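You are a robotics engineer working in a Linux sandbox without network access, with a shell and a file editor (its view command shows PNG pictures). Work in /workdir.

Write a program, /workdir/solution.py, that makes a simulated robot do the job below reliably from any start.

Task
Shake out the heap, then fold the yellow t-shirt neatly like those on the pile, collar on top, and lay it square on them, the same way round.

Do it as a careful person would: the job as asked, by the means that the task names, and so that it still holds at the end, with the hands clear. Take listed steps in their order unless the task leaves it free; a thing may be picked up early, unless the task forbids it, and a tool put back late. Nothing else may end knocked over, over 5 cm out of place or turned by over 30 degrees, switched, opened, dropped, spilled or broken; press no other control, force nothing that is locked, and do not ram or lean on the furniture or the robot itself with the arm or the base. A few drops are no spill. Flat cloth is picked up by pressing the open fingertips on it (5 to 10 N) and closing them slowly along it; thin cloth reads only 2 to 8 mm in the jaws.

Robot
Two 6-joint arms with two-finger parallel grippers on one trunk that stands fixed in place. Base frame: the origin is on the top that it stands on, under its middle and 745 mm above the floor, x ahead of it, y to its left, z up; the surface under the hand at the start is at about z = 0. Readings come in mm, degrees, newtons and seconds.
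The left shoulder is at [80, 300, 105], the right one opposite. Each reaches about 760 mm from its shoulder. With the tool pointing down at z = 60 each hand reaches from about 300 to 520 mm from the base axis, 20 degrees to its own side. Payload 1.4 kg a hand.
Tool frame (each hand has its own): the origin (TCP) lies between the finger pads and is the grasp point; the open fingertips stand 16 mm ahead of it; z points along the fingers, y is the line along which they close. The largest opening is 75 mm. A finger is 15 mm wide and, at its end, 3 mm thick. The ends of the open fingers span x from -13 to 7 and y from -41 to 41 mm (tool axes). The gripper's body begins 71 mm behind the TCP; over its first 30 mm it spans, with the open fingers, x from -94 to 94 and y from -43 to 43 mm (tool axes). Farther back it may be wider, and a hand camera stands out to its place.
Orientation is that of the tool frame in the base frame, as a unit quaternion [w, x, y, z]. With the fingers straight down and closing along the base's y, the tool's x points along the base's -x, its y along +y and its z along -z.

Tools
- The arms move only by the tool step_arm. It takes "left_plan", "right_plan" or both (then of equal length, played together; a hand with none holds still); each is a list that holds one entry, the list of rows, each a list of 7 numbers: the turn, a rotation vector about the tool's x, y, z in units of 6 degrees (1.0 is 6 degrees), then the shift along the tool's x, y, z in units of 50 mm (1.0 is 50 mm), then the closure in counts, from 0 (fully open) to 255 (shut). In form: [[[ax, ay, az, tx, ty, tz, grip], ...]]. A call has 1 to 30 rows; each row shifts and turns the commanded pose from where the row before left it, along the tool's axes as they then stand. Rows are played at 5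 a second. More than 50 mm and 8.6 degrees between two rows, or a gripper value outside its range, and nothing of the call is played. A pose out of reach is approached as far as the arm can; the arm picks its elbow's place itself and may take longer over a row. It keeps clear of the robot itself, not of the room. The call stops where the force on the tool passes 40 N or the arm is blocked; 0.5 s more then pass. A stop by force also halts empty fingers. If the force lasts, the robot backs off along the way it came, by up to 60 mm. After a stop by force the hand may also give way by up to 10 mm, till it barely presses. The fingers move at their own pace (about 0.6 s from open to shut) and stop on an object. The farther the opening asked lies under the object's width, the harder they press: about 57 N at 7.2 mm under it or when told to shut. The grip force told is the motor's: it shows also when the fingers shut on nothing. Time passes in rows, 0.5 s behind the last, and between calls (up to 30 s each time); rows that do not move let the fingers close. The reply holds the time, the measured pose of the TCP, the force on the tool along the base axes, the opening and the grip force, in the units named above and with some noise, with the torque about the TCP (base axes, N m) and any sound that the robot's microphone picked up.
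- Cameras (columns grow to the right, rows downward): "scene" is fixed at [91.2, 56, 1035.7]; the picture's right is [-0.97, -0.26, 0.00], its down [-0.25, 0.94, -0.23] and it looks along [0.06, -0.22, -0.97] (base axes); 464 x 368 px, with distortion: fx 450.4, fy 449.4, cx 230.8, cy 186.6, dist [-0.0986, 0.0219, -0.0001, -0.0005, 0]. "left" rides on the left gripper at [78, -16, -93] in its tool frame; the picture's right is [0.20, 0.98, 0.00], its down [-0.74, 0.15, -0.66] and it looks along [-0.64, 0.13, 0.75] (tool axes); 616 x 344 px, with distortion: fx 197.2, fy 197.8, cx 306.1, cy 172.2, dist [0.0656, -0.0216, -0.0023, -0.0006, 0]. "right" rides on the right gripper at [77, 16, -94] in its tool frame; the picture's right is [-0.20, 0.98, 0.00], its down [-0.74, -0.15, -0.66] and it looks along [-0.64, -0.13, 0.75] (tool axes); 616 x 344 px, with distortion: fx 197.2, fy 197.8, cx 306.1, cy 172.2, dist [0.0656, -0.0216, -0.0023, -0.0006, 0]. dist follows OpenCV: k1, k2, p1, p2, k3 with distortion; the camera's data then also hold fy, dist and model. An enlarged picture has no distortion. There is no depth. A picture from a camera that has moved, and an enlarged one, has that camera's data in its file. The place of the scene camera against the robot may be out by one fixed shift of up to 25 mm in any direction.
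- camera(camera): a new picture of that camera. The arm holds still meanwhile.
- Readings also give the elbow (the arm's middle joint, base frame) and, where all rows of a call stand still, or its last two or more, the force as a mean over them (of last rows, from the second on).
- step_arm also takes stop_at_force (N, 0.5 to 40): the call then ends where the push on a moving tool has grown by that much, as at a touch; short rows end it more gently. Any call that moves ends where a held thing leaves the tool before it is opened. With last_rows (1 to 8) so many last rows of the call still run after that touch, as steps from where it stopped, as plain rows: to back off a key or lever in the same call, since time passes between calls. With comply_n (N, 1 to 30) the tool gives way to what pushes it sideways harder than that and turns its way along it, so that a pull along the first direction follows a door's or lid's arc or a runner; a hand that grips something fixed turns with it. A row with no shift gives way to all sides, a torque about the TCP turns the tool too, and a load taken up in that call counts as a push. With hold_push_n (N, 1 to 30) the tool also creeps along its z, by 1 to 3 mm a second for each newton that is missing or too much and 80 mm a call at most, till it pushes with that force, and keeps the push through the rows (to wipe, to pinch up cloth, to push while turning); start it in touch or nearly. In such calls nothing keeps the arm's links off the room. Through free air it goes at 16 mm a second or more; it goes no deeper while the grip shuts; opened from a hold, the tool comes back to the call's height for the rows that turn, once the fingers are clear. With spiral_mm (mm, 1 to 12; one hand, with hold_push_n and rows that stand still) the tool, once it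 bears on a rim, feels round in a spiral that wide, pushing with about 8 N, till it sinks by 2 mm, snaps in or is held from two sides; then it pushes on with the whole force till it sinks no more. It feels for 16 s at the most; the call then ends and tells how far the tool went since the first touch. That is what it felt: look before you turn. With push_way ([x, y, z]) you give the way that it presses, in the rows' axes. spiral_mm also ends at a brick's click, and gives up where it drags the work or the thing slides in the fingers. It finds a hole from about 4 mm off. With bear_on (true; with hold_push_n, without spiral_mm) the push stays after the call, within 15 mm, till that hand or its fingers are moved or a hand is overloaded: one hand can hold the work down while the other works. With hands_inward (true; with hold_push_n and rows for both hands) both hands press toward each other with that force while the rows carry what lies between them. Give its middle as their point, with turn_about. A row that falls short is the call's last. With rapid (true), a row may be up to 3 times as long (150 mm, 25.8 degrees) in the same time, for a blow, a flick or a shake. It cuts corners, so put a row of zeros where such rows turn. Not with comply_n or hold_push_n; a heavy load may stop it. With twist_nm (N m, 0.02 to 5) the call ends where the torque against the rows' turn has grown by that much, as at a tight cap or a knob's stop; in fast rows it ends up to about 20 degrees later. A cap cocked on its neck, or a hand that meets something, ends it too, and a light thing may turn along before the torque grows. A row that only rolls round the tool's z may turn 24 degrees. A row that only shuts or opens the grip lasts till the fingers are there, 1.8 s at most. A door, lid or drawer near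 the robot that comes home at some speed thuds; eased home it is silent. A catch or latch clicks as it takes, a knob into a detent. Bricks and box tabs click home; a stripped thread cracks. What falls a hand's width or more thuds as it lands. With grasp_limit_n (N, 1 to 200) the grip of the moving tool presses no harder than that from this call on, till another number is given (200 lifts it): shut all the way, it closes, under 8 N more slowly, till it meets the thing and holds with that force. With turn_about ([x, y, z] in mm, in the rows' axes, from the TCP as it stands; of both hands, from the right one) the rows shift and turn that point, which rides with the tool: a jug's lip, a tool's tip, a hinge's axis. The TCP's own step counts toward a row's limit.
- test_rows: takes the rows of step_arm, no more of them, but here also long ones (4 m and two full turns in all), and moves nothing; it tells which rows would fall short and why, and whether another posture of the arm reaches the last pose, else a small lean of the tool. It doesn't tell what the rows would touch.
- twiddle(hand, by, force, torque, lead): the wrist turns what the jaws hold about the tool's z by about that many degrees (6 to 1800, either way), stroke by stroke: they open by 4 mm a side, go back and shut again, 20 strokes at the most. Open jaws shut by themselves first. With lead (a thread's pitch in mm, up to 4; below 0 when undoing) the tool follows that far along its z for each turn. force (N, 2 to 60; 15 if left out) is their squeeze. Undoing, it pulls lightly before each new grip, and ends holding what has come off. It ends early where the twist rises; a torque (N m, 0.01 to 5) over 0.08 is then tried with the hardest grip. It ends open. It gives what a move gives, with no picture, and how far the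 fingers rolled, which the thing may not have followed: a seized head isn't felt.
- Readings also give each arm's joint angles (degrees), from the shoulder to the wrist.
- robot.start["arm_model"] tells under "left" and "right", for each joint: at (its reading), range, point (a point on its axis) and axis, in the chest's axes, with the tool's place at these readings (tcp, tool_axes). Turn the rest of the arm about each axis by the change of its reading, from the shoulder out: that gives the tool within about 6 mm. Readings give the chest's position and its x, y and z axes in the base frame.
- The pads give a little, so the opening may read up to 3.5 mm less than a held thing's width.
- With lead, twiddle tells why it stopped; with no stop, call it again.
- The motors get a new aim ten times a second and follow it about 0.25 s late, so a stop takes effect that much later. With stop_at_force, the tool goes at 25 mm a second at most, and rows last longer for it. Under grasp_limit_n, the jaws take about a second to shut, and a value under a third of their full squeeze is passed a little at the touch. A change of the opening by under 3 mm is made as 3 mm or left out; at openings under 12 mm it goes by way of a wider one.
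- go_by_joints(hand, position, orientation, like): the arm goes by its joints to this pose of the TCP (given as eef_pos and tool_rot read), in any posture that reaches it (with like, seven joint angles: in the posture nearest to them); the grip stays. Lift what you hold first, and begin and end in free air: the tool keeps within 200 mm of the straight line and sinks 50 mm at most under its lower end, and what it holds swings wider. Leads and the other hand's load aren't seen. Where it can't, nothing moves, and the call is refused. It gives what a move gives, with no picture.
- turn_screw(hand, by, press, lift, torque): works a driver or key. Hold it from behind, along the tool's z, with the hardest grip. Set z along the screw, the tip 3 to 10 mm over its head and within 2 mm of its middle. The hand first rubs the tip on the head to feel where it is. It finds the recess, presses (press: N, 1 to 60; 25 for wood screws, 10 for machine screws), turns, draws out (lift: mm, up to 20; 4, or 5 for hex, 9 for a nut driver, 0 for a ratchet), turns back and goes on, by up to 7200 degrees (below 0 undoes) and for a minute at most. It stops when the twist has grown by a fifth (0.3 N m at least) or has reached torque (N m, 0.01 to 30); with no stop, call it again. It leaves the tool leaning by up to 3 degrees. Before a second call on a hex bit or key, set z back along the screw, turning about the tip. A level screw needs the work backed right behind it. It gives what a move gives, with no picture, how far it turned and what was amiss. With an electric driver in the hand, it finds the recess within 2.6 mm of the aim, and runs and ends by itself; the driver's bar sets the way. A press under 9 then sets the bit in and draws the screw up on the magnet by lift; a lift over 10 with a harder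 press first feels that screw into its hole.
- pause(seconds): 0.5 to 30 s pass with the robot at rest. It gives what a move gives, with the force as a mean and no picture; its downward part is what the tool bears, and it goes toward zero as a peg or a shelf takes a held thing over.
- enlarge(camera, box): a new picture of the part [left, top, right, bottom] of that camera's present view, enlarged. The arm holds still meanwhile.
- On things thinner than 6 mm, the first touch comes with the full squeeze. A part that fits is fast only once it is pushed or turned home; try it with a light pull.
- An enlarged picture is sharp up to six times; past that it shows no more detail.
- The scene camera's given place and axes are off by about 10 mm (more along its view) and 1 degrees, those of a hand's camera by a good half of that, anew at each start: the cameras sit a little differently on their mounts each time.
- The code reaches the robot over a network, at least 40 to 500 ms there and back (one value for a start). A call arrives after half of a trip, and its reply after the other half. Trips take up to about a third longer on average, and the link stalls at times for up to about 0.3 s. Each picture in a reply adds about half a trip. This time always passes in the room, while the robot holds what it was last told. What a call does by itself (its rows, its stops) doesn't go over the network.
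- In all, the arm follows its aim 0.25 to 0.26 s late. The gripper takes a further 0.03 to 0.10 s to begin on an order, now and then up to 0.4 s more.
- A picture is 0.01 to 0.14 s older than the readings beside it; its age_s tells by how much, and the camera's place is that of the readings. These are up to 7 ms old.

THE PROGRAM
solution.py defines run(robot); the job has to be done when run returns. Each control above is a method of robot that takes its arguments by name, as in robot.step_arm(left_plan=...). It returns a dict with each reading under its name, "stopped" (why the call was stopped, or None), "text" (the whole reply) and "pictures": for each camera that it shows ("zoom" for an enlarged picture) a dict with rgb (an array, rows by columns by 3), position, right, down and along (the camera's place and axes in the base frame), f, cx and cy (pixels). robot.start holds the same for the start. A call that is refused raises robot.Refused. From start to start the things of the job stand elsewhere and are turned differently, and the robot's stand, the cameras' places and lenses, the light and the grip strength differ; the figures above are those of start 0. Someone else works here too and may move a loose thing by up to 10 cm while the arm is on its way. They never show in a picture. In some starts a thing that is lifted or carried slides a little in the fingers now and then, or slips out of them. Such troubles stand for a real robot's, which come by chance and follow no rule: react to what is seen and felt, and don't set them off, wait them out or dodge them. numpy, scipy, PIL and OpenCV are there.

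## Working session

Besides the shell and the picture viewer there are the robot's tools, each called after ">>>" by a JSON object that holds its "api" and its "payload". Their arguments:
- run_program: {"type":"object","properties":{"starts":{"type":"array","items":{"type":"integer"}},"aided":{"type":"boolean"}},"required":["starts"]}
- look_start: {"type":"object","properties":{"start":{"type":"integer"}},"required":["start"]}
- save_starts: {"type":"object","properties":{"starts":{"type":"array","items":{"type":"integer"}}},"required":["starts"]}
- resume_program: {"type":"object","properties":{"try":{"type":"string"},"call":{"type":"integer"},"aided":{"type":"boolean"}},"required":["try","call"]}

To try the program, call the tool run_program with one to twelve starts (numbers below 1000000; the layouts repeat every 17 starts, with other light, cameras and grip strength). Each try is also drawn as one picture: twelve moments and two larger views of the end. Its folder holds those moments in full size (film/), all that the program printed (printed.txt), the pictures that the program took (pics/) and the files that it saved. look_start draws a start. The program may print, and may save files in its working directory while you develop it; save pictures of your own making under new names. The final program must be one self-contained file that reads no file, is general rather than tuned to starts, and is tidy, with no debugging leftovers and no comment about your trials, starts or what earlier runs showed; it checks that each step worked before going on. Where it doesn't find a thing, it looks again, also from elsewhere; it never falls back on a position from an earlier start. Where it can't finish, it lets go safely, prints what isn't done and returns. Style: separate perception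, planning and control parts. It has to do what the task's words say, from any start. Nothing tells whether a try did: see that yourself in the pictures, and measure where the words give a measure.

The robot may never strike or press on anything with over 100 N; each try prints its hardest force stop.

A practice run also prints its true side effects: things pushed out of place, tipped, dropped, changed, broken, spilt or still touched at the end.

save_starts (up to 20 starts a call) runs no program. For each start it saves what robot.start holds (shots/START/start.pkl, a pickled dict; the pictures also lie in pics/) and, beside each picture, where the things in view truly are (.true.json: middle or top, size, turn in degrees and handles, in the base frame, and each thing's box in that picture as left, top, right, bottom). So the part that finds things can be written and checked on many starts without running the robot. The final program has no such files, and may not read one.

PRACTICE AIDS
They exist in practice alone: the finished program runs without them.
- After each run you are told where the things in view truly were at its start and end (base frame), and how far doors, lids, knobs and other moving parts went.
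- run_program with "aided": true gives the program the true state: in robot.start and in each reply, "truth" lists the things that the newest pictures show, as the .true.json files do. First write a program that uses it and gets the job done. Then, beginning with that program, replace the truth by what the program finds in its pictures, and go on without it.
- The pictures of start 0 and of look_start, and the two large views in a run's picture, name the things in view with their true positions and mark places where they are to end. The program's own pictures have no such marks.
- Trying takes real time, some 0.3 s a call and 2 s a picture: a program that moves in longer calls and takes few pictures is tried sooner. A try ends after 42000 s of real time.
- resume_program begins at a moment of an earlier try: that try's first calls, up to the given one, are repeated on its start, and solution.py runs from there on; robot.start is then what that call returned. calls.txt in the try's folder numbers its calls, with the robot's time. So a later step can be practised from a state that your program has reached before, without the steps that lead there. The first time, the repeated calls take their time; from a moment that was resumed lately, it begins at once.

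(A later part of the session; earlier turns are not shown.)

```bash
cd /workdir; ls src tmp | head -120; wc -l src/*.py
```

```text
src:
__pycache__
a_head.py
b_sight.py
c_reach.py
ctl0.py
d_calib.py
dev.py
e_arms.py
f_station.py
g_shirt.py
h_moves.py
i_plans.py
j_job.py
kin.py
resume.py
t1exp.py
t1x.py
x_ops.py

tmp:
__pycache__
a.png
a1.png
a2.png
b.png
body.pkl
brief.sh
build.py
built.py
c1.py
c10.py
c11.py
c12.py
c13.py
c14.py
c15.py
c16.py
c17.py
c18.py
c2.py
c3.pkl
c3.py
c4.py
c5.py
c6.py
c7.py
c8.py
c9.py
d0.txt
d1.py
d2.py
d3.py
d3.txt
d4.py
d5.py
d6.py
d7.py
d8.py
d9.py
dev_err.py
devbuild.py
dry.sh
drybuilt.py
e1.py
e10.py
e11.py
e12.py
e13.py
e14.py
e14_1.pkl
e14_10.pkl
e14_11.pkl
e14_12.pkl
e14_13.pkl
e14_14.pkl
e14_15.pkl
e14_3.pkl
e14_7.pkl
e14_8.pkl
e14_9.pkl
e15.py
e16.py
e17.py
e18.py
e19.py
e2.py
e20.py
e21.py
e22.py
e23.py
e24.py
e29.py
e29b.py
e29c.py
e29d.py
e3.py
e31.py
e32.py
e33.py
e34.py
e35.py
e36.py
e37.py
e38.py
e39.py
e39b.py
e4.py
e40.py
e41.py
e42.py
e43.py
e44.py
e45.py
e46.py
e47.py
e5.py
e50.py
e51.py
e52.py
    65 src/a_head.py
   177 src/b_sight.py
   344 src/c_reach.py
    41 src/ctl0.py
   157 src/d_calib.py
    89 src/dev.py
   132 src/e_arms.py
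   189 src/f_station.py
   147 src/g_shirt.py
   267 src/h_moves.py
   640 src/i_plans.py
   312 src/j_job.py
    30 src/kin.py
    15 src/resume.py
    63 src/t1exp.py
    28 src/t1x.py
    38 src/x_ops.py
  2734 total
```

```bash
cd /workdir; cat src/j_job.py
```

```text
from h_moves import *
# =============================================================================
# The job
# =============================================================================

PACKET_TOP = PILE_TOP + 28.0
SURVEY_FIT, FLAT_FIT, FOLDED_FIT = 0.8, 0.62, 0.45
EDGE_TOLERANCE, SIZE_TOLERANCE, ATTEMPTS = 33.0, 38.0, 2


class Job:
    def __init__(self, robot):
        self.station = Station(robot)
        self.handler = Handler(self.station)
        self.arms, self.cell = self.station.arms, self.station.cell
        self.cloth = self.shape = self.frame = self.fit = None
        self.pile_hand = self.home = self.pile = None
        self.top, self.surveys, self.first_side = (pink, PILE_TOP), [9, 7], 0.0

    def prepare(self):
        self.pile_hand, glimpsed = self.station.spot_pile()
        self.cell.open_side = SIDE[self.pile_hand]
        area, centre = patch_in(self.station.view_from_above(self.pile_hand, glimpsed), *self.top)
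        place = centre if area else glimpsed
        self.station.robot.note('pile at', glimpsed, area, centre)  # DEV
        self.station.calibrate(place)
        self.pile = self.find_pile(place)

    def locate(self, shape, guess, shift=80, turn=25):
        """Looks at the shirt, which should have this shape, and tells how well it has."""
        self.cloth, self.shape = self.station.look(15.0 if shape is FOLDED else 4.0), shape
        self.frame, self.fit = match(self.cloth, shape, guess, shift, turn)
        self.station.robot.show(None, self.cloth.rgb, [], [self.cloth.outline, self.frame.place(shape)])  # DEV
        self.station.robot.note('located', self.station.robot.name, self.frame.origin, round(self.frame.heading, 1), round(self.fit, 2), self.cloth.area)  # DEV
        return self.fit

    def stage(self, number, name):  # DEV
        self.station.robot.stage, self.station.robot.name, self.station.robot.probing = number, name, bool(number)  # DEV
# DEV
    @staticmethod
    def check(fine, trouble):
        if not fine:
            raise Untidy(trouble)

    def insist(self, step, *arguments):
        """Takes a step; where the fingers miss the cloth, looks again and repeats it."""
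        for _ in range(3):
            try:
                return step(*arguments)
            except Missed as trouble:
                self.station.robot.note('Missed', trouble)  # DEV
                if self.frame:
                    self.locate(self.shape, self.frame, 110, 15)
        return step(*arguments)

    def turns_over(self):
        """Whether the shirt has to be spread face up: the hands cannot turn it right round later, to face like the pile."""
        return abs(self.pile.heading) < 90

    def hang_by_tips(self, skirt, askew):
        self.cloth, self.frame = self.station.look(), None
        self.station.robot.show('heap', self.cloth.rgb, [grip.point for grip in tip_grips(self.cloth, skirt, askew)[0].values()])  # DEV
        self.handler.shake_out(tip_grips(self.cloth, skirt, askew), self.cloth, BY_CUFFS)
        return self.locate(pattern(end=295), Frame([480, 45 * self.cell.open_side], 180))

    def hang_by_hem(self):
        """A shirt that is to be folded where it lands is drawn as near as can be, so that its collar stays on the table."""
        lay = BY_HEM._replace(x=BY_HEM.x + 15 * self.turns_over())
        self.handler.shake_out([hem_grips(self.cloth, self.frame, slack) for slack in ((9, -27), (54, -63))], self.cloth, lay)
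        return self.locate(pattern(), Frame([lay.x - 20, 0], lay.slant * self.cell.open_side))

    def hang_by_flank(self):
        side, hands = self.cell.open_side, (self.pile_hand, OTHER[self.pile_hand])
        self.handler.shake_out([dict(zip(hands, flank_grips(self.cloth, self.frame, side)))], self.cloth, BY_FLANK)
        self.locate(SKIRT, Frame([340, 120 * side], -90 * side))

    def survey(self):
        if self.surveys and match(self.cloth, SKIRT, self.frame, 0, 0)[1] > SURVEY_FIT:
            self.station.survey(self.cloth, self.frame, self.surveys.pop(0))
            self.locate(self.shape, self.frame, 30, 5)

    def spread_out(self):
        """Shakes the shirt out by its tips until its hem shows, and then by the hem until all of it lies flat and smooth."""
        askew = False
        for number in range(10):
            if number >= V.get('hangs', 10): break  # DEV
            skirt = self.frame and find_skirt(self.cloth, self.frame)
            try:
                if skirt:
                    self.shape, self.frame = SKIRT, skirt
                    self.survey()
                    self.stage('1', 'hem')  # DEV
                    with contextlib.suppress(NoWay, Missed):
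                        if self.insist(self.hang_by_hem) < FLAT_FIT or abs(self.frame.heading) > 12:
                            continue
                        skirt = self.frame
                        if (self.cloth.flower is not None) != self.turns_over():
                            self.stage('', 'flank')  # DEV
                            self.insist(self.hang_by_flank)
                            continue
                        if V.pop('creased', 0): self.stage('', 'cuff'); self.insist(self.hang_by_tips, skirt, askew); continue  # DEV
                        if number > 4 or not is_creased(self.cloth, self.frame):
                            return self.survey()
                self.stage('', 'cuff')  # DEV
                self.insist(self.hang_by_tips, skirt, askew)
                askew = True
            except Slipped:
                self.station.robot.note('Slipped')  # DEV
                self.frame, askew = None, False
        raise Setback("the shirt does not come to lie flat")

    def hang_by_side(self, folded):
        """Lays the shirt out face down, hanging from the line of its first fold, or from that fold if it is there."""
        side, hands = self.cell.open_side, (self.pile_hand, OTHER[self.pile_hand])
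        if folded:
            self.handler.shake_out([fold_edge_grips(self.cloth, self.frame, -side, slack) for slack in (18, 36)], self.cloth, BY_FOLD)
        else:
            self.handler.shake_out([dict(zip(hands, fold_line_grips(self.cloth, self.frame, side, inset)))
                                    for inset in (15, 24, 35, 50)], self.cloth, BY_FOLD_LINE)
        return self.locate(without_corner(pattern([-side]), side), Frame([316, 192 * side], (BY_FOLD.slant - 90) * side))

    def turn_over(self):
        self.stage('2', 'sidehang')  # DEV
        for number in range(4):
            self.check(self.insist(self.hang_by_side, number > 0) > FOLDED_FIT, "the shirt did not land flat when it was turned over")
            self.stage(f'2{"abcd"[number]}', 'rehang')  # DEV
            if number < V.get('rehang', 0): continue  # DEV
            if lies_spread(self.cloth, self.frame, self.cell.open_side) and 292 < self.frame.place([CROSS_FOLD, 0])[0] < 336:
                return

    def fold_side(self, side, shape):
        """Folds in what sticks out on one side, with both hands at once if they can, and looks for the shape that gives."""
        moves = side_fold(self.cloth, self.frame, side, self.first_side)
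        if not moves:
            return
        try:
            self.handler.carry([moves], self.cloth, 40.0, gently=True)
        except NoWay:
            self.station.robot.note('one by one')  # DEV
            for move in moves:
                self.handler.carry([[move]], self.cloth, 40.0, gently=True)
        self.locate(shape, self.frame, 20, 5)

    def fold_sides(self):
        """Folds both sides over the back; a shirt that lies face up is turned over with the first of them."""
        side = self.first_side = self.cell.open_side * (1 if self.cloth.flower is None else -1)
        if self.cloth.flower is None:
            self.stage('2', 'side')  # DEV
            self.insist(self.fold_side, side, without_fold(side))
        else:
            self.turn_over()
        self.stage('3', 'side')  # DEV
        self.insist(self.fold_side, -side, STRIP)
        self.stage('', 'tuck')  # DEV
        for loose in (side, -side):
            with contextlib.suppress(NoWay, Missed):
                self.insist(self.fold_side, loose, STRIP)
        self.check(self.fit > FOLDED_FIT, "the sides are not folded in straight")

    def fold_across(self):
        self.handler.carry(cross_folds(self.cloth, self.frame, self.first_side), self.cloth)
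        self.check(self.locate(FOLDED, self.frame, 40, 10) > FOLDED_FIT, "the hem did not come to lie on the shoulders")
        self.station.robot.note('packet', np.ptp(self.frame.local(self.cloth.outline), axis=0))  # DEV

    def see_top(self, place):
        colour, z = self.top
        return self.station.look_at_pile(self.pile_hand, place, colour, z - 6)

    def find_pile(self, place):
        """The frame of the pile that stands near a place."""
        for _ in range(3):
            top = self.see_top(place)
            if np.linalg.norm(top.centre - place) < 30:
                break
            place = top.centre
        pile, fit = folded_frame(top, self.pile)
        self.station.robot.show('pile', top.rgb, [top.flower], [top.outline, pile.place(PILED)])  # DEV
        self.station.robot.note('pile', pile.place(FOLDED_MIDDLE), round(pile.heading, 1), round(fit, 2), top.area, pile.local(top.flower), self.station.robot.things())  # DEV
        return pile

    def way_onto(self, pile):
        """Moves by which the hands can lay the shirt on a pile that stands there, or None."""
        self.cell.pile = pile
        options = (stacking(self.cloth, self.frame, self.first_side, pile, hold) for hold in HOLDS)
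        options = (stacking(self.cloth, self.frame, self.first_side, pile, hold) for hold in HOLDS if hold not in V.get('skip', ()))  # DEV
        return next((moves for moves in options if any(carries(self.cell, self.arms.now, moves, 45.0))), None)

    def off_home(self):
        """How far the pile stands from where it belongs."""
        return np.linalg.norm(self.pile.place(FOLDED_MIDDLE) - self.home.place(FOLDED_MIDDLE)) if self.home else 0.0

    def slide_pile(self, goal):
        self.cell.pile = None
        path, self.pile = dragging(self.cell, self.pile_hand, self.pile, goal), goal
        self.pile = self.find_pile(self.handler.drag(self.pile_hand, path))

    def fetch_pile(self):
        """Slides the pile to where both hands reach it."""
        self.pile = self.find_pile(self.pile.place(FOLDED_MIDDLE))
        self.home = self.home or self.pile
        for goal in itertools.islice(filter(self.way_onto, pile_places(self.cloth, self.frame, self.first_side, self.pile)), 3):
            self.station.robot.note('goal', goal.place(FOLDED_MIDDLE), goal.heading)  # DEV
            self.slide_pile(goal)
            if self.way_onto(self.pile):
                return
        raise NoWay("there is no place where both hands reach the pile")

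    def lay_on(self):
        self.check(self.fit > FOLDED_FIT, "the folded shirt has come apart")
        moves = self.way_onto(self.pile)
        if not moves:
            raise NoWay("the hands cannot take the shirt to the pile")
        self.handler.carry([moves], self.cloth)
        self.top = (yellow, PACKET_TOP)

    def inspect(self):
        """Whether the shirt lies face up and square on the pile."""
        top = self.see_top(self.pile.place(FOLDED_MIDDLE))
        self.station.robot.show('top', top.rgb, [], [top.outline, self.pile.place(PILED)])  # DEV
        self.station.robot.note('margins', margins(top, self.pile), top.flower is not None and self.pile.local(top.flower), self.station.robot.things())  # DEV
        self.station.robot.close_ups(self)  # DEV
        beyond = margins(top, self.pile)
        return top.flower is not None and abs(beyond).max() < EDGE_TOLERANCE and abs(beyond[:2] + beyond[2:]).max() < SIZE_TOLERANCE

    def return_pile(self):
        """Pushes the board back to its place stroke by stroke, and looks after each where the top shirt has got to."""
        self.cell.pile = None
        outline = self.pile.local(self.see_top(self.pile.place(FOLDED_MIDDLE)).outline[::8])
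        for _ in range(9):
            if self.off_home() < 22:
                break
            strokes = push_strokes(self.pile, waypoint(self.pile, self.home))
            try:
                self.pile = guess = self.handler.push(pushes(self.cell, (self.pile_hand, OTHER[self.pile_hand]), strokes))
            except NoWay:
                self.station.robot.trace()  # DEV
                break
            top = self.see_top(guess.place(FOLDED_MIDDLE))
            seen, fit = match(top, outline, Frame(top.centre, guess.heading, outline.mean(0)), 20, 30)
            if fit > FLAT_FIT or np.linalg.norm(top.centre - guess.place(outline.mean(0))) > 90:
                self.pile = seen
            self.station.robot.show('back', top.rgb, [], [top.outline, self.pile.place(outline)])  # DEV
            self.station.robot.note('back', guess.place(FOLDED_MIDDLE), round(guess.heading), '->', self.pile.place(FOLDED_MIDDLE), round(self.pile.heading), round(fit, 2), self.station.robot.things())  # DEV
        self.station.robot.close_ups(self, 'home')  # DEV
        if self.off_home() > 40 or abs(wrap(self.pile.heading - self.home.heading)) > 25:
            raise Setback("the pile is not quite back in its place")

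    def attempt(self):
        self.spread_out()
        self.fold_sides()
        self.stage('4', 'half')  # DEV
        self.insist(self.fold_across)
        self.fetch_pile()
        self.stage('5', 'half')  # DEV
        self.insist(self.lay_on)
        self.check(self.inspect(), "the shirt does not lie square on the pile")

    def clear_pile(self):
        """Draws the yellow shirt off the pile."""
        self.cell.pile, self.top, place = self.pile, (yellow, PILE_TOP), self.pile.place(FOLDED_MIDDLE)
        for _ in range(6):
            cloth = self.see_top(place)
            self.station.robot.show('clear', cloth.rgb, [], [cloth.outline, self.pile.place(PILED)])  # DEV
            options = clearing(cloth, self.pile, self.cell.open_side)
            if not options:
                break
            with contextlib.suppress(Missed):
                self.handler.carry(options, cloth)
        self.top = (pink, PILE_TOP)
        self.pile = self.find_pile(place)

    def start_over(self):
        """Leaves the shirt on the table, and the pile out of the way."""
        self.handler.put_down()
        self.frame = None
        self.stage('', 'over')  # DEV
        if self.off_home() > 40:
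            self.clear_pile()
            self.slide_pile(self.home)
        self.cell.pile = None

    def do(self):
        self.prepare()
        for attempts_left in reversed(range(ATTEMPTS)):
            try:
                return self.attempt()
            except Setback as trouble:
                self.station.robot.note('Setback', trouble)  # DEV
                self.station.robot.trace()  # DEV
                if V.get('once'): raise  # DEV
                if not attempts_left:
                    raise
                print(f"Starting over: {trouble}.")
            self.start_over()

    def tidy_up(self):
        self.handler.put_down()
        if V.get('stay'): return  # DEV
        if self.off_home() > 22:
            self.return_pile()


def run(robot):
    job, troubles = Job(robot), []
    robot.job(job)  # DEV
    for part in (job.do, job.tidy_up, job.station.withdraw):
        try:
            part()
        except (Setback, robot.Refused) as trouble:
            robot.trace()  # DEV
            troubles.append(str(trouble))
    print(f"Not done: {'; '.join(troubles)}." if troubles else "The shirt lies folded on the pile.")
```

```bash
cd /workdir; cat src/i_plans.py | head -330
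```

```text
from c_reach import *
from g_shirt import *
# =============================================================================
# Planning: grips, and the courses along which the cloth is carried
# =============================================================================
# A move is (grip, course); a course lists the fingertips' x, y and z and how far the cloth has been turned.

CORNER_INSET, OVERHANG, STROKE_ROOM, RELEASE_LEAN, TAUT, HEADWAY = 21.0, 15.0, 25.0, 45.0, 23.0, 35.0
# Ways to hold the folded shirt, best first: the hands' span, and how far the hand may turn on the side that was folded first
# and on the other. A hand that pinches aslant shifts the two halves against each other.
HOLDS = ((124, 9, 9), (124, 9, 18), (131, 9, 9), (120, 9, 9), (120, 9, 18), (131, 9, 18), (124, 9, 27), (124, 18, 18), (135, 18, 18),
         (135, 27, 27), (150, 45, 45))
# Row by row as the fingers shut, the shares that are left of a grip's opening, sweep and roll.
CLOSING = np.array([(1, 1, 1), (0.85, 0.6, 0.4), (0.62, 0.35, 0.2), (0.4, 0.15, 0.05), (0.18, 0.03, 0), (0, 0.01, 0), (0, 0, 0)])
ARC = np.array([(0.08, 0.3), (0.3, 0.62), (0.5, 0.7), (0.7, 0.6), (0.92, 0.22), (1.0, 0.0)])


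class Bite(NamedTuple):
    """How far in an edge is gripped, how far the hand dips for it, and the least that its layers read in the jaws."""
    depth: float
    dip: float
    gap: float


HEM, FLANK, PACKET = Bite(26, 1.5, 1.7), Bite(22, 2.0, 1.3), Bite(37, 8.5, 4.5)
DOUBLE_HEM, DOUBLE_FLANK = Bite(34, 6.0, 2.9), Bite(30, 4.5, 2.9)


class Grip:
    """A pinch whose fingertips come down on both sides of `point` and meet there."""
    sweep, dip, roll, skid, gap = 0.0, 0.0, 0.0, 0.0, EMPTY_GAP

    def __init__(self, point, outward, opening=42.0, slack=(-45, 45), z=0.0):
        self.point, self.outward, self.opening, self.slack, self.z = np.asarray(point, float), unit(outward), opening, slack, z

    def spins(self, hand):
        heading = bearing(self.point - foot(hand))
        return [heading + wrap(bearing(self.outward) + quarter - heading) for quarter in (90, -90)]

    def sense(self, spin):
        return np.sign(direction(spin + 90) @ self.outward)

    def choices(self, cell, hand, spin):
        sense = self.sense(spin)
        return cell.choices(hand, at_height(self.point, self.z), spin, self.slack, [-sense * (self.dip + self.roll)],
                            stroke=(sense * self.sweep, sense * self.roll))

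    def widening(self, closed):
        """How much farther the fingers must open to pass the edge when the pinch ends in this pose."""
        return obliquity(closed[3] - bearing(self.outward) - 90) if self.sweep else 1.0

    def width(self, closed):
        return min(self.opening * self.widening(closed), OPEN)

    def closing(self, closed, more_dip=0.0):
        """The poses from where the open fingers come down to where they are shut."""
        sense, sweep = self.sense(closed[3]), self.sweep * self.widening(closed)
        cants = (self.dip + more_dip + self.roll * (1 - CLOSING[:, 2:])) / self.widening(closed)
        poses = stroked(np.tile(closed, (len(CLOSING), 1)), sense * sweep * CLOSING[:, 1:2], sense * (self.dip + self.roll - cants))
        poses[:, :2] -= self.skid * (closed[4:] @ direction(closed[3])) * direction(closed[3])
        return poses + sweep * np.radians(cants[0]) * CLOSING[:, :1] * UP


class Scoop(Grip):
    """A grip that takes all layers at an edge: one finger holds them down, the other sweeps in along the table.

    The hand dips towards the sweeping finger, and rolls farther that way as friction bends the wrist back.
    """
    roll, run_up = 6.0, 11.0

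    def __init__(self, edge, outward, bite, slack=(-36, 36)):
        super().__init__(edge - bite.depth * unit(outward), outward, bite.depth + self.run_up, slack)
        self.sweep, self.dip, self.gap = self.opening / 2, bite.dip, bite.gap


class SlantScoop(Scoop):
    """A scoop that meets its edge aslant, and so must allow for the mm that the fingertips skid for each degree of tilt."""
    run_up, skid = 17.0, 0.25


def by_hand(grips):
    return dict(zip(SIDE, sorted(grips, key=lambda grip: -grip.point[1])))


def tip_grips(cloth, skirt, askew):
    """Pairs of grips at the tips of the outline, the likeliest to be the cuffs first.

    On a heap those are the outermost sharp tips, other than the collar, which juts out most boldly. A shirt that was held
    `askew`, by a cuff and the opposite corner of the hem, lies with its other cuff farthest ahead.
    """
    tips = cloth.tips(45)
    if len(tips) < 2:
        raise Setback("the shirt shows no tips to hold it by")
    sharp = np.array([point for point, _, _ in tips[:max(sum(share < 0.345 for _, _, share in tips), 2)]])
    doubt = 40 * (np.linalg.norm(sharp - (cloth.tips(70) or tips)[0][0], axis=1) < 70)
    wanted = sharp[[(sharp[:, 1] - doubt).argmax(), (sharp[:, 1] + doubt).argmin()]]
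    if skirt:
        wanted = skirt.place(CUFF * [[1, 1], [1, -1]])
    elif askew:
        far = max((point for point, _, _ in tips), key=lambda point: point[0])
        wanted = [far, max(wanted, key=lambda point: np.linalg.norm(point - far))]
    pairs = [pair for pair in itertools.combinations(tips, 2) if np.linalg.norm(pair[0][0] - pair[1][0]) > 120]
    pairs.sort(key=lambda pair: cdist(wanted, [pair[0][0], pair[1][0]]).min(1).sum())
    return [by_hand(Grip(point - 11 * outward, outward) for point, outward, _ in pair) for pair in pairs[:5]]


def corner_grip(cloth, frame, side, slack):
    """A grip at a corner of the hem; `slack` is how far the hand may turn towards and away from the flank."""
    corner, down, aside = frame.place([0, side * HALF_WIDTH]), frame.way([-1, 0]), frame.way([0, side])
    near = [tip for tip, _, _ in cloth.tips(25) if np.linalg.norm(tip - corner) < 28]
    corner = near[0] if near else cloth.edge(corner, unit(down + aside))
    flank = cloth.edge(corner - 22 * down, aside, 3.0)
    return Scoop(cloth.edge(flank - 12 * aside, down, 3.0), down, HEM, side * np.array(slack))


def hem_grips(cloth, frame, slack):
    return dict(zip(SIDE, (corner_grip(cloth, frame, side, slack) for side in ((1, -1) if abs(frame.heading) < 120 else (-1, 1)))))


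def flank_grips(cloth, frame, side):
    """Grips at both ends of a flank: at the hem and under the sleeve."""
    outward = frame.way([0, side])
    edge = cloth.edge(frame.place([225, side * HALF_WIDTH]), outward, 4.0, 30.0)
    return corner_grip(cloth, frame, side, (45, -45)), Scoop(edge, outward, HEM, (-45, 45))


def fold_line_grips(cloth, frame, side, inset):
    """Grips at the hem and at the shoulder, on the line along which that side is folded."""
    up = frame.way([1, 0])
    hem = cloth.edge(frame.place([0, side * (HEM_FOLD - 7)]), -up, 3.0)
    shoulder = cloth.edge(frame.place([407, side * (SIDE_FOLD - 4)]), up, 3.0)
    return Scoop(hem, -up, HEM._replace(depth=21)), Grip(shoulder - inset * up, frame.way([-0.35, side]))


def fold_edge_grips(cloth, frame, side, slack):
    """Grips at both ends of a side's fold; the hands may turn by `slack`."""
    outward, hem = frame.way([0, side]), frame.local(cloth.edge(frame.place([0, side * (HEM_FOLD - 20)]), frame.way([-1, 0])))[0]
    edges = [cloth.edge(frame.place([u, side * fold_line(u)]), outward, 5.0, 30.0) for u in (hem + 13, 380)]
    return by_hand(Scoop(edge, outward, DOUBLE_FLANK, (-slack, slack)) for edge in edges)


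def crosswise(frame):
    return abs(frame.heading) > 45


def fold_over(grip, target, z):
    """The move that carries a grip over the line halfway to its target."""
    share, rise = ARC.T[:, :, None]
    way = target - grip.point
    return grip, np.hstack([grip.point + share * way, rise * np.linalg.norm(way) / 2 + grip.z + share * (z - grip.z), 0 * share])


def side_fold(cloth, frame, side, first):
    """The moves that fold in what lies beyond one side's fold line, at the sleeve and nearest to the hem.

    A bunched sleeve is carried farther, since it lengthens on the way. The upper flap lies loose, so it is drawn tighter.
    """
    (u, v), outward, moves = (frame.local(cloth.outline) * [1, side]).T, frame.way([0, side]), []
    beyond = v - fold_line(u)
    aims = ((-7, 0), (-4, 15)) if crosswise(frame) else ((0, 0), (6, -1) if side == first else (2, -10))
    for upper in (True, False):
        zone = u > CROSS_FOLD + 15 if upper else u < CROSS_FOLD - 45
        overhang = beyond[zone].max(initial=0)
        if overhang > OVERHANG + 13 * (not upper):
            tip = u[zone & (beyond > overhang - min(40, 0.4 * overhang))]
            at = min((tip.min() + tip.max()) / 2, np.inf if upper else tip.min() + 22)
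            edge = cloth.edge(frame.place([at, side * (fold_line(at) + overhang)]), outward)
            grip = Scoop(edge, outward, FLANK._replace(depth=np.clip(0.35 * overhang, FLANK.depth, 27)))
            held, (wider, ahead) = frame.local(grip.point), aims[upper]
            bunched = upper * np.interp(overhang, [60, 90, 150], [0, 10, 0])
            line = min(fold_line(at) + wider - bunched, side * held[1] - 14)
            moves.append(fold_over(grip, frame.place([held[0] + ahead, 2 * side * line - held[1]]), 13.0))
    return moves


def flanks(cloth, frame, u):
    """The v of both edges of a shirt whose sides are folded in."""
    edges = frame.local([cloth.edge(frame.place([u, side * fold_line(u)]), frame.way([0, side])) for side in (1, -1)])
    return np.clip(abs(edges[:, 1]), fold_line(u) - 10, fold_line(u) + 14) * [1, -1]


def end_grip(frame, edge, bite, slack):
    """A grip on one side of the folded shirt's lower end; the hand may turn by `slack` to make room for the other."""
    return Scoop(edge, frame.way([-1, 0]), bite, np.sign(frame.local(edge)[1]) * np.array([27, -slack]))


def flank_grip(cloth, frame, side):
    """A grip near the hem that sweeps in aslant over the folded flank; on the robot's side the hand leans, and needs more depth."""
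    outward = frame.way([0, side])
    u, inset, depth = (19, 11, 36) if outward[0] < -0.7 else (22, 0, DOUBLE_FLANK.depth)
    edge = cloth.edge(frame.place([u, side * HEM_FOLD]), outward, 4.0, 30.0) - inset * outward
    return SlantScoop(edge, frame.way([-1, side]), DOUBLE_FLANK._replace(depth=depth), side * np.array([9, -18]))


def cross_folds(cloth, frame, first):
    """Pairs of moves that lay the hem over to the shoulders and draw it taut, the best for the shirt's heading first.

    They aim towards the side that was folded `first`, since the hem springs towards the other one, whose flap lies loose.
    """
    edges = flanks(cloth, frame, 35.0)
    places = edges - [CORNER_INSET, -CORNER_INSET]
    at_hem = [end_grip(frame, cloth.edge(frame.place([0, v]), frame.way([-1, 0])), DOUBLE_HEM, 63) for v in places]
    options = [(at_hem, 425.0, 6.0), ([flank_grip(cloth, frame, side) for side in (1, -1)], 412.0, 13.0)]
    options[1] = options[1][:2] + (V.get('aside', 13.0),)  # DEV
    for grips, hem, aside in options[::-1 if crosswise(frame) else 1]:
        held = frame.local([grip.point for grip in grips])
        yield [fold_over(grip, frame.place([hem - u, v - edges.mean() + 4 * side + first * aside]), 17.0)
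               for grip, (u, v), side in zip(grips, held, (1, -1))]


def swing(frame, first):
    """How far the folded shirt swings round, and drifts aside, while it is laid on the pile, since its two flaps are unlike."""
    return first * np.array((6.0, -7.0) if crosswise(frame) else (-3.5, 0.0))


def stacking(cloth, frame, first, pile, hold):
    """The moves that lift the folded shirt by its fold and lay it on the pile, its other face up."""
    span, *slacks = hold
    middle = flanks(cloth, frame, CROSS_FOLD + 25).mean()
    places = first * (span / 2 * np.array([1, -1]) + (-3 if crosswise(frame) else 3))
    fold = frame.local([cloth.edge(frame.place([CROSS_FOLD, middle + v]), frame.way([-1, 0])) for v in places])[:, 0].mean()
    held = fold + PACKET.depth
    drop, end = LENGTH - held, held + (CROSS_FOLD - fold) / 2 - 7
    skew, drift = swing(frame, first)
    aim = Frame(pile.place([end, -drift]), pile.heading - skew)
    turn = wrap(aim.heading + 180 - frame.heading)
    lift = [(*frame.place([held + ahead, middle]), z, 0) for ahead, z in ((8, 35), (55, 125), (80, PILE_TOP + drop + HEADWAY))]
    lay = [(*aim.place([ahead, 0]), PILE_TOP + z, turn)
           for ahead, z in ((drop + 30, drop + HEADWAY), (drop + 26, drop - 38), (0.63 * drop, 0.52 * drop), (50, 50), (0, 18))]
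    course = np.vstack([lift, np.linspace(lift[-1], lay[0], 5)[1:-1], lay])
    spreads = np.r_[1.0, np.full(len(course) - 1, 1 + TAUT / span)]
    aside = np.pad(spreads * direction(frame.heading + course[:, 3] + 90), ((0, 2), (0, 0))).T
    return [(end_grip(frame, frame.place([fold, middle + v]), PACKET, slack), course + v * aside) for v, slack in zip(places, slacks)]


def sequence(*stages):
    return {hand: [stage[hand] for stage in stages] for hand in stages[0]}


def pinches(cell, now, grips):
    """For each way round of the hands, the poses in which they can make their grips, as (cost, poses), cheapest first."""
    ways = [[(hand, grip.choices(cell, hand, spin)) for spin in grip.spins(hand)] for hand, grip in grips.items()]
    return [cell.matches(dict(choices), now) for choices in itertools.product(*ways)]


def approach(cell, now, poses, height=135.0):
    """Legs that bring the hands to a little above these poses."""
    for rise in (60, 40):
        up = cell.rows({**now, **poses}, {hand: [p + rise * UP] for hand, p in poses.items()}, (), 80, 20)
        legs = up and cell.route(now, {hand: up[hand][-1] for hand in poses}, height)
        if legs:
            return legs
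    raise NoWay(f"no clear path for the {' and '.join(poses)} hand")


def along_course(hand, closed, end, course):
    """Poses along a course, changing evenly from the one at the pinch to the one at its end."""
    travel = np.cumsum(np.linalg.norm(np.diff(np.vstack([closed[:3], course[:, :3]]), axis=0), axis=1))
    total, poses = course[-1, 3], []
    for (*point, turn), share in zip(course[:-1], travel / travel[-1]):
        heading = bearing(point[:2] - foot(hand))
        spin = (1 - share) * (closed[3] + turn) + share * (end[3] + turn - total)
        lean = (1 - share) * turned(closed[4:], turn) + share * turned(end[4:], turn - total)
        poses.append([*point, np.clip(spin, heading - 104, heading + 104), *lean])
    return np.vstack([on_tips(poses), end])


def leaving(held, way, opening, climb):
    """The poses of a hand that has opened towards one side, has stroked on that way, climbing, and has risen."""
    closing = tool_axes(held)[:, 1]
    ahead = np.r_[np.sign(closing[:2] @ way) * closing[:2], np.zeros(4)]
    return held + opening * (np.c_[[0.5, 0.96, 1.08]] * ahead + abs(closing[2]) / 2 * UP) + np.c_[[1 + climb / 2, 1.5 + climb, 46]] * UP


def releasing(cell, now, ways, gently):
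    """How far each hand opens, the paths on which they do, and the paths of the stroke and the rise, if there is room for them."""
    choices = itertools.product((38 if gently else 48, 34, 20, 8), repeat=len(ways))
    for choice in sorted(choices, key=lambda choice: -sum(choice) - min(choice)):
        openings = dict(zip(ways, choice))
        keys = {hand: leaving(now[hand], way, openings[hand], 10.0 * gently) for hand, way in ways.items()}
        opened = {hand: np.linspace(now[hand], poses[0], 4) for hand, poses in keys.items()}
        paths = cell.worst_strain(now, opened) < 1.3 and cell.rows(
            {**now, **{hand: poses[0] for hand, poses in keys.items()}}, {hand: poses[1:] for hand, poses in keys.items()}, (), 22.0, 20.0)
        if paths:
            return openings, opened, {hand: kept_up(path, max(openings[hand], 30)) for hand, path in paths.items()}
    return openings, opened, None


def kept_up(path, opening):
    """The path, raised where leaning would bring one of the open fingertips lower than they start."""
    lowest = tips_of(path)[:, 2] - opening / 2 * abs(tool_axes(path)[:, 2, 1])
    return path + np.maximum(lowest[0] - lowest, 0)[:, None] * UP


def corrected(path, grip, course, held):
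    """A path that ends where the cloth belongs which is really held, rather than the grip's point."""
    miss, way = np.clip(held - grip.point, -11, 11), unit(course[0, :2] - grip.point)
    shift = np.linspace(miss, turned(miss - 2 * (miss @ way) * way, course[-1, 3]), len(path))
    return path + np.pad(shift, ((0, 0), (0, 4)))


def landings(cell, hand, grip, closed, course):
    """The choices of poses in which to let go at the end of a course: the mirror image of the pinch is best."""
    *tip, turn = course[-1]
    back = unit(grip.point - course[0, :2])
    sense, skew = grip.sense(closed[3]), round(2 * wrap(closed[3] - bearing(back) - 90, 180))
    lean = closed[4:] + (RELEASE_LEAN - closed[4:] @ back) * back
    return cell.choices(hand, np.array(tip), closed[3] + turn - skew, (min(skew, 0) - 27, max(skew, 0) + 27),
                        sense * np.array([48, 34, 18, 0, -18, -36]), turned(lean, turn), (-sense * STROKE_ROOM, 0.0))


def end_crossed(courses):
    x, y = courses["right"][-1, :2] - courses["left"][-1, :2]
    return y > abs(x)


def carries(cell, now, moves, pace):
    """Ways to make one move, or two at once, best first, as (grips, poses at the pinch, paths, courses) by hand."""
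    options = []
    for hands in itertools.permutations(SIDE, len(moves)):
        grips, courses = (dict(zip(hands, part)) for part in zip(*moves))
        if len(hands) > 1 and end_crossed(courses):
            continue
        for found in pinches(cell, now, grips):
            for cost, closed in found[:21:20]:
                choices = {hand: landings(cell, hand, grips[hand], closed[hand], courses[hand]) for hand in hands}
                options += [(cost + more, grips, courses, closed, end) for more, end in cell.matches(choices, now)[:1]]
    for cost, grips, courses, closed, end in sorted(options, key=lambda option: option[0])[:4]:
        keys = {hand: along_course(hand, closed[hand], end[hand], courses[hand]) for hand in grips}
        paths = cell.rows({**now, **closed}, keys, [-1], pace, 15)
```

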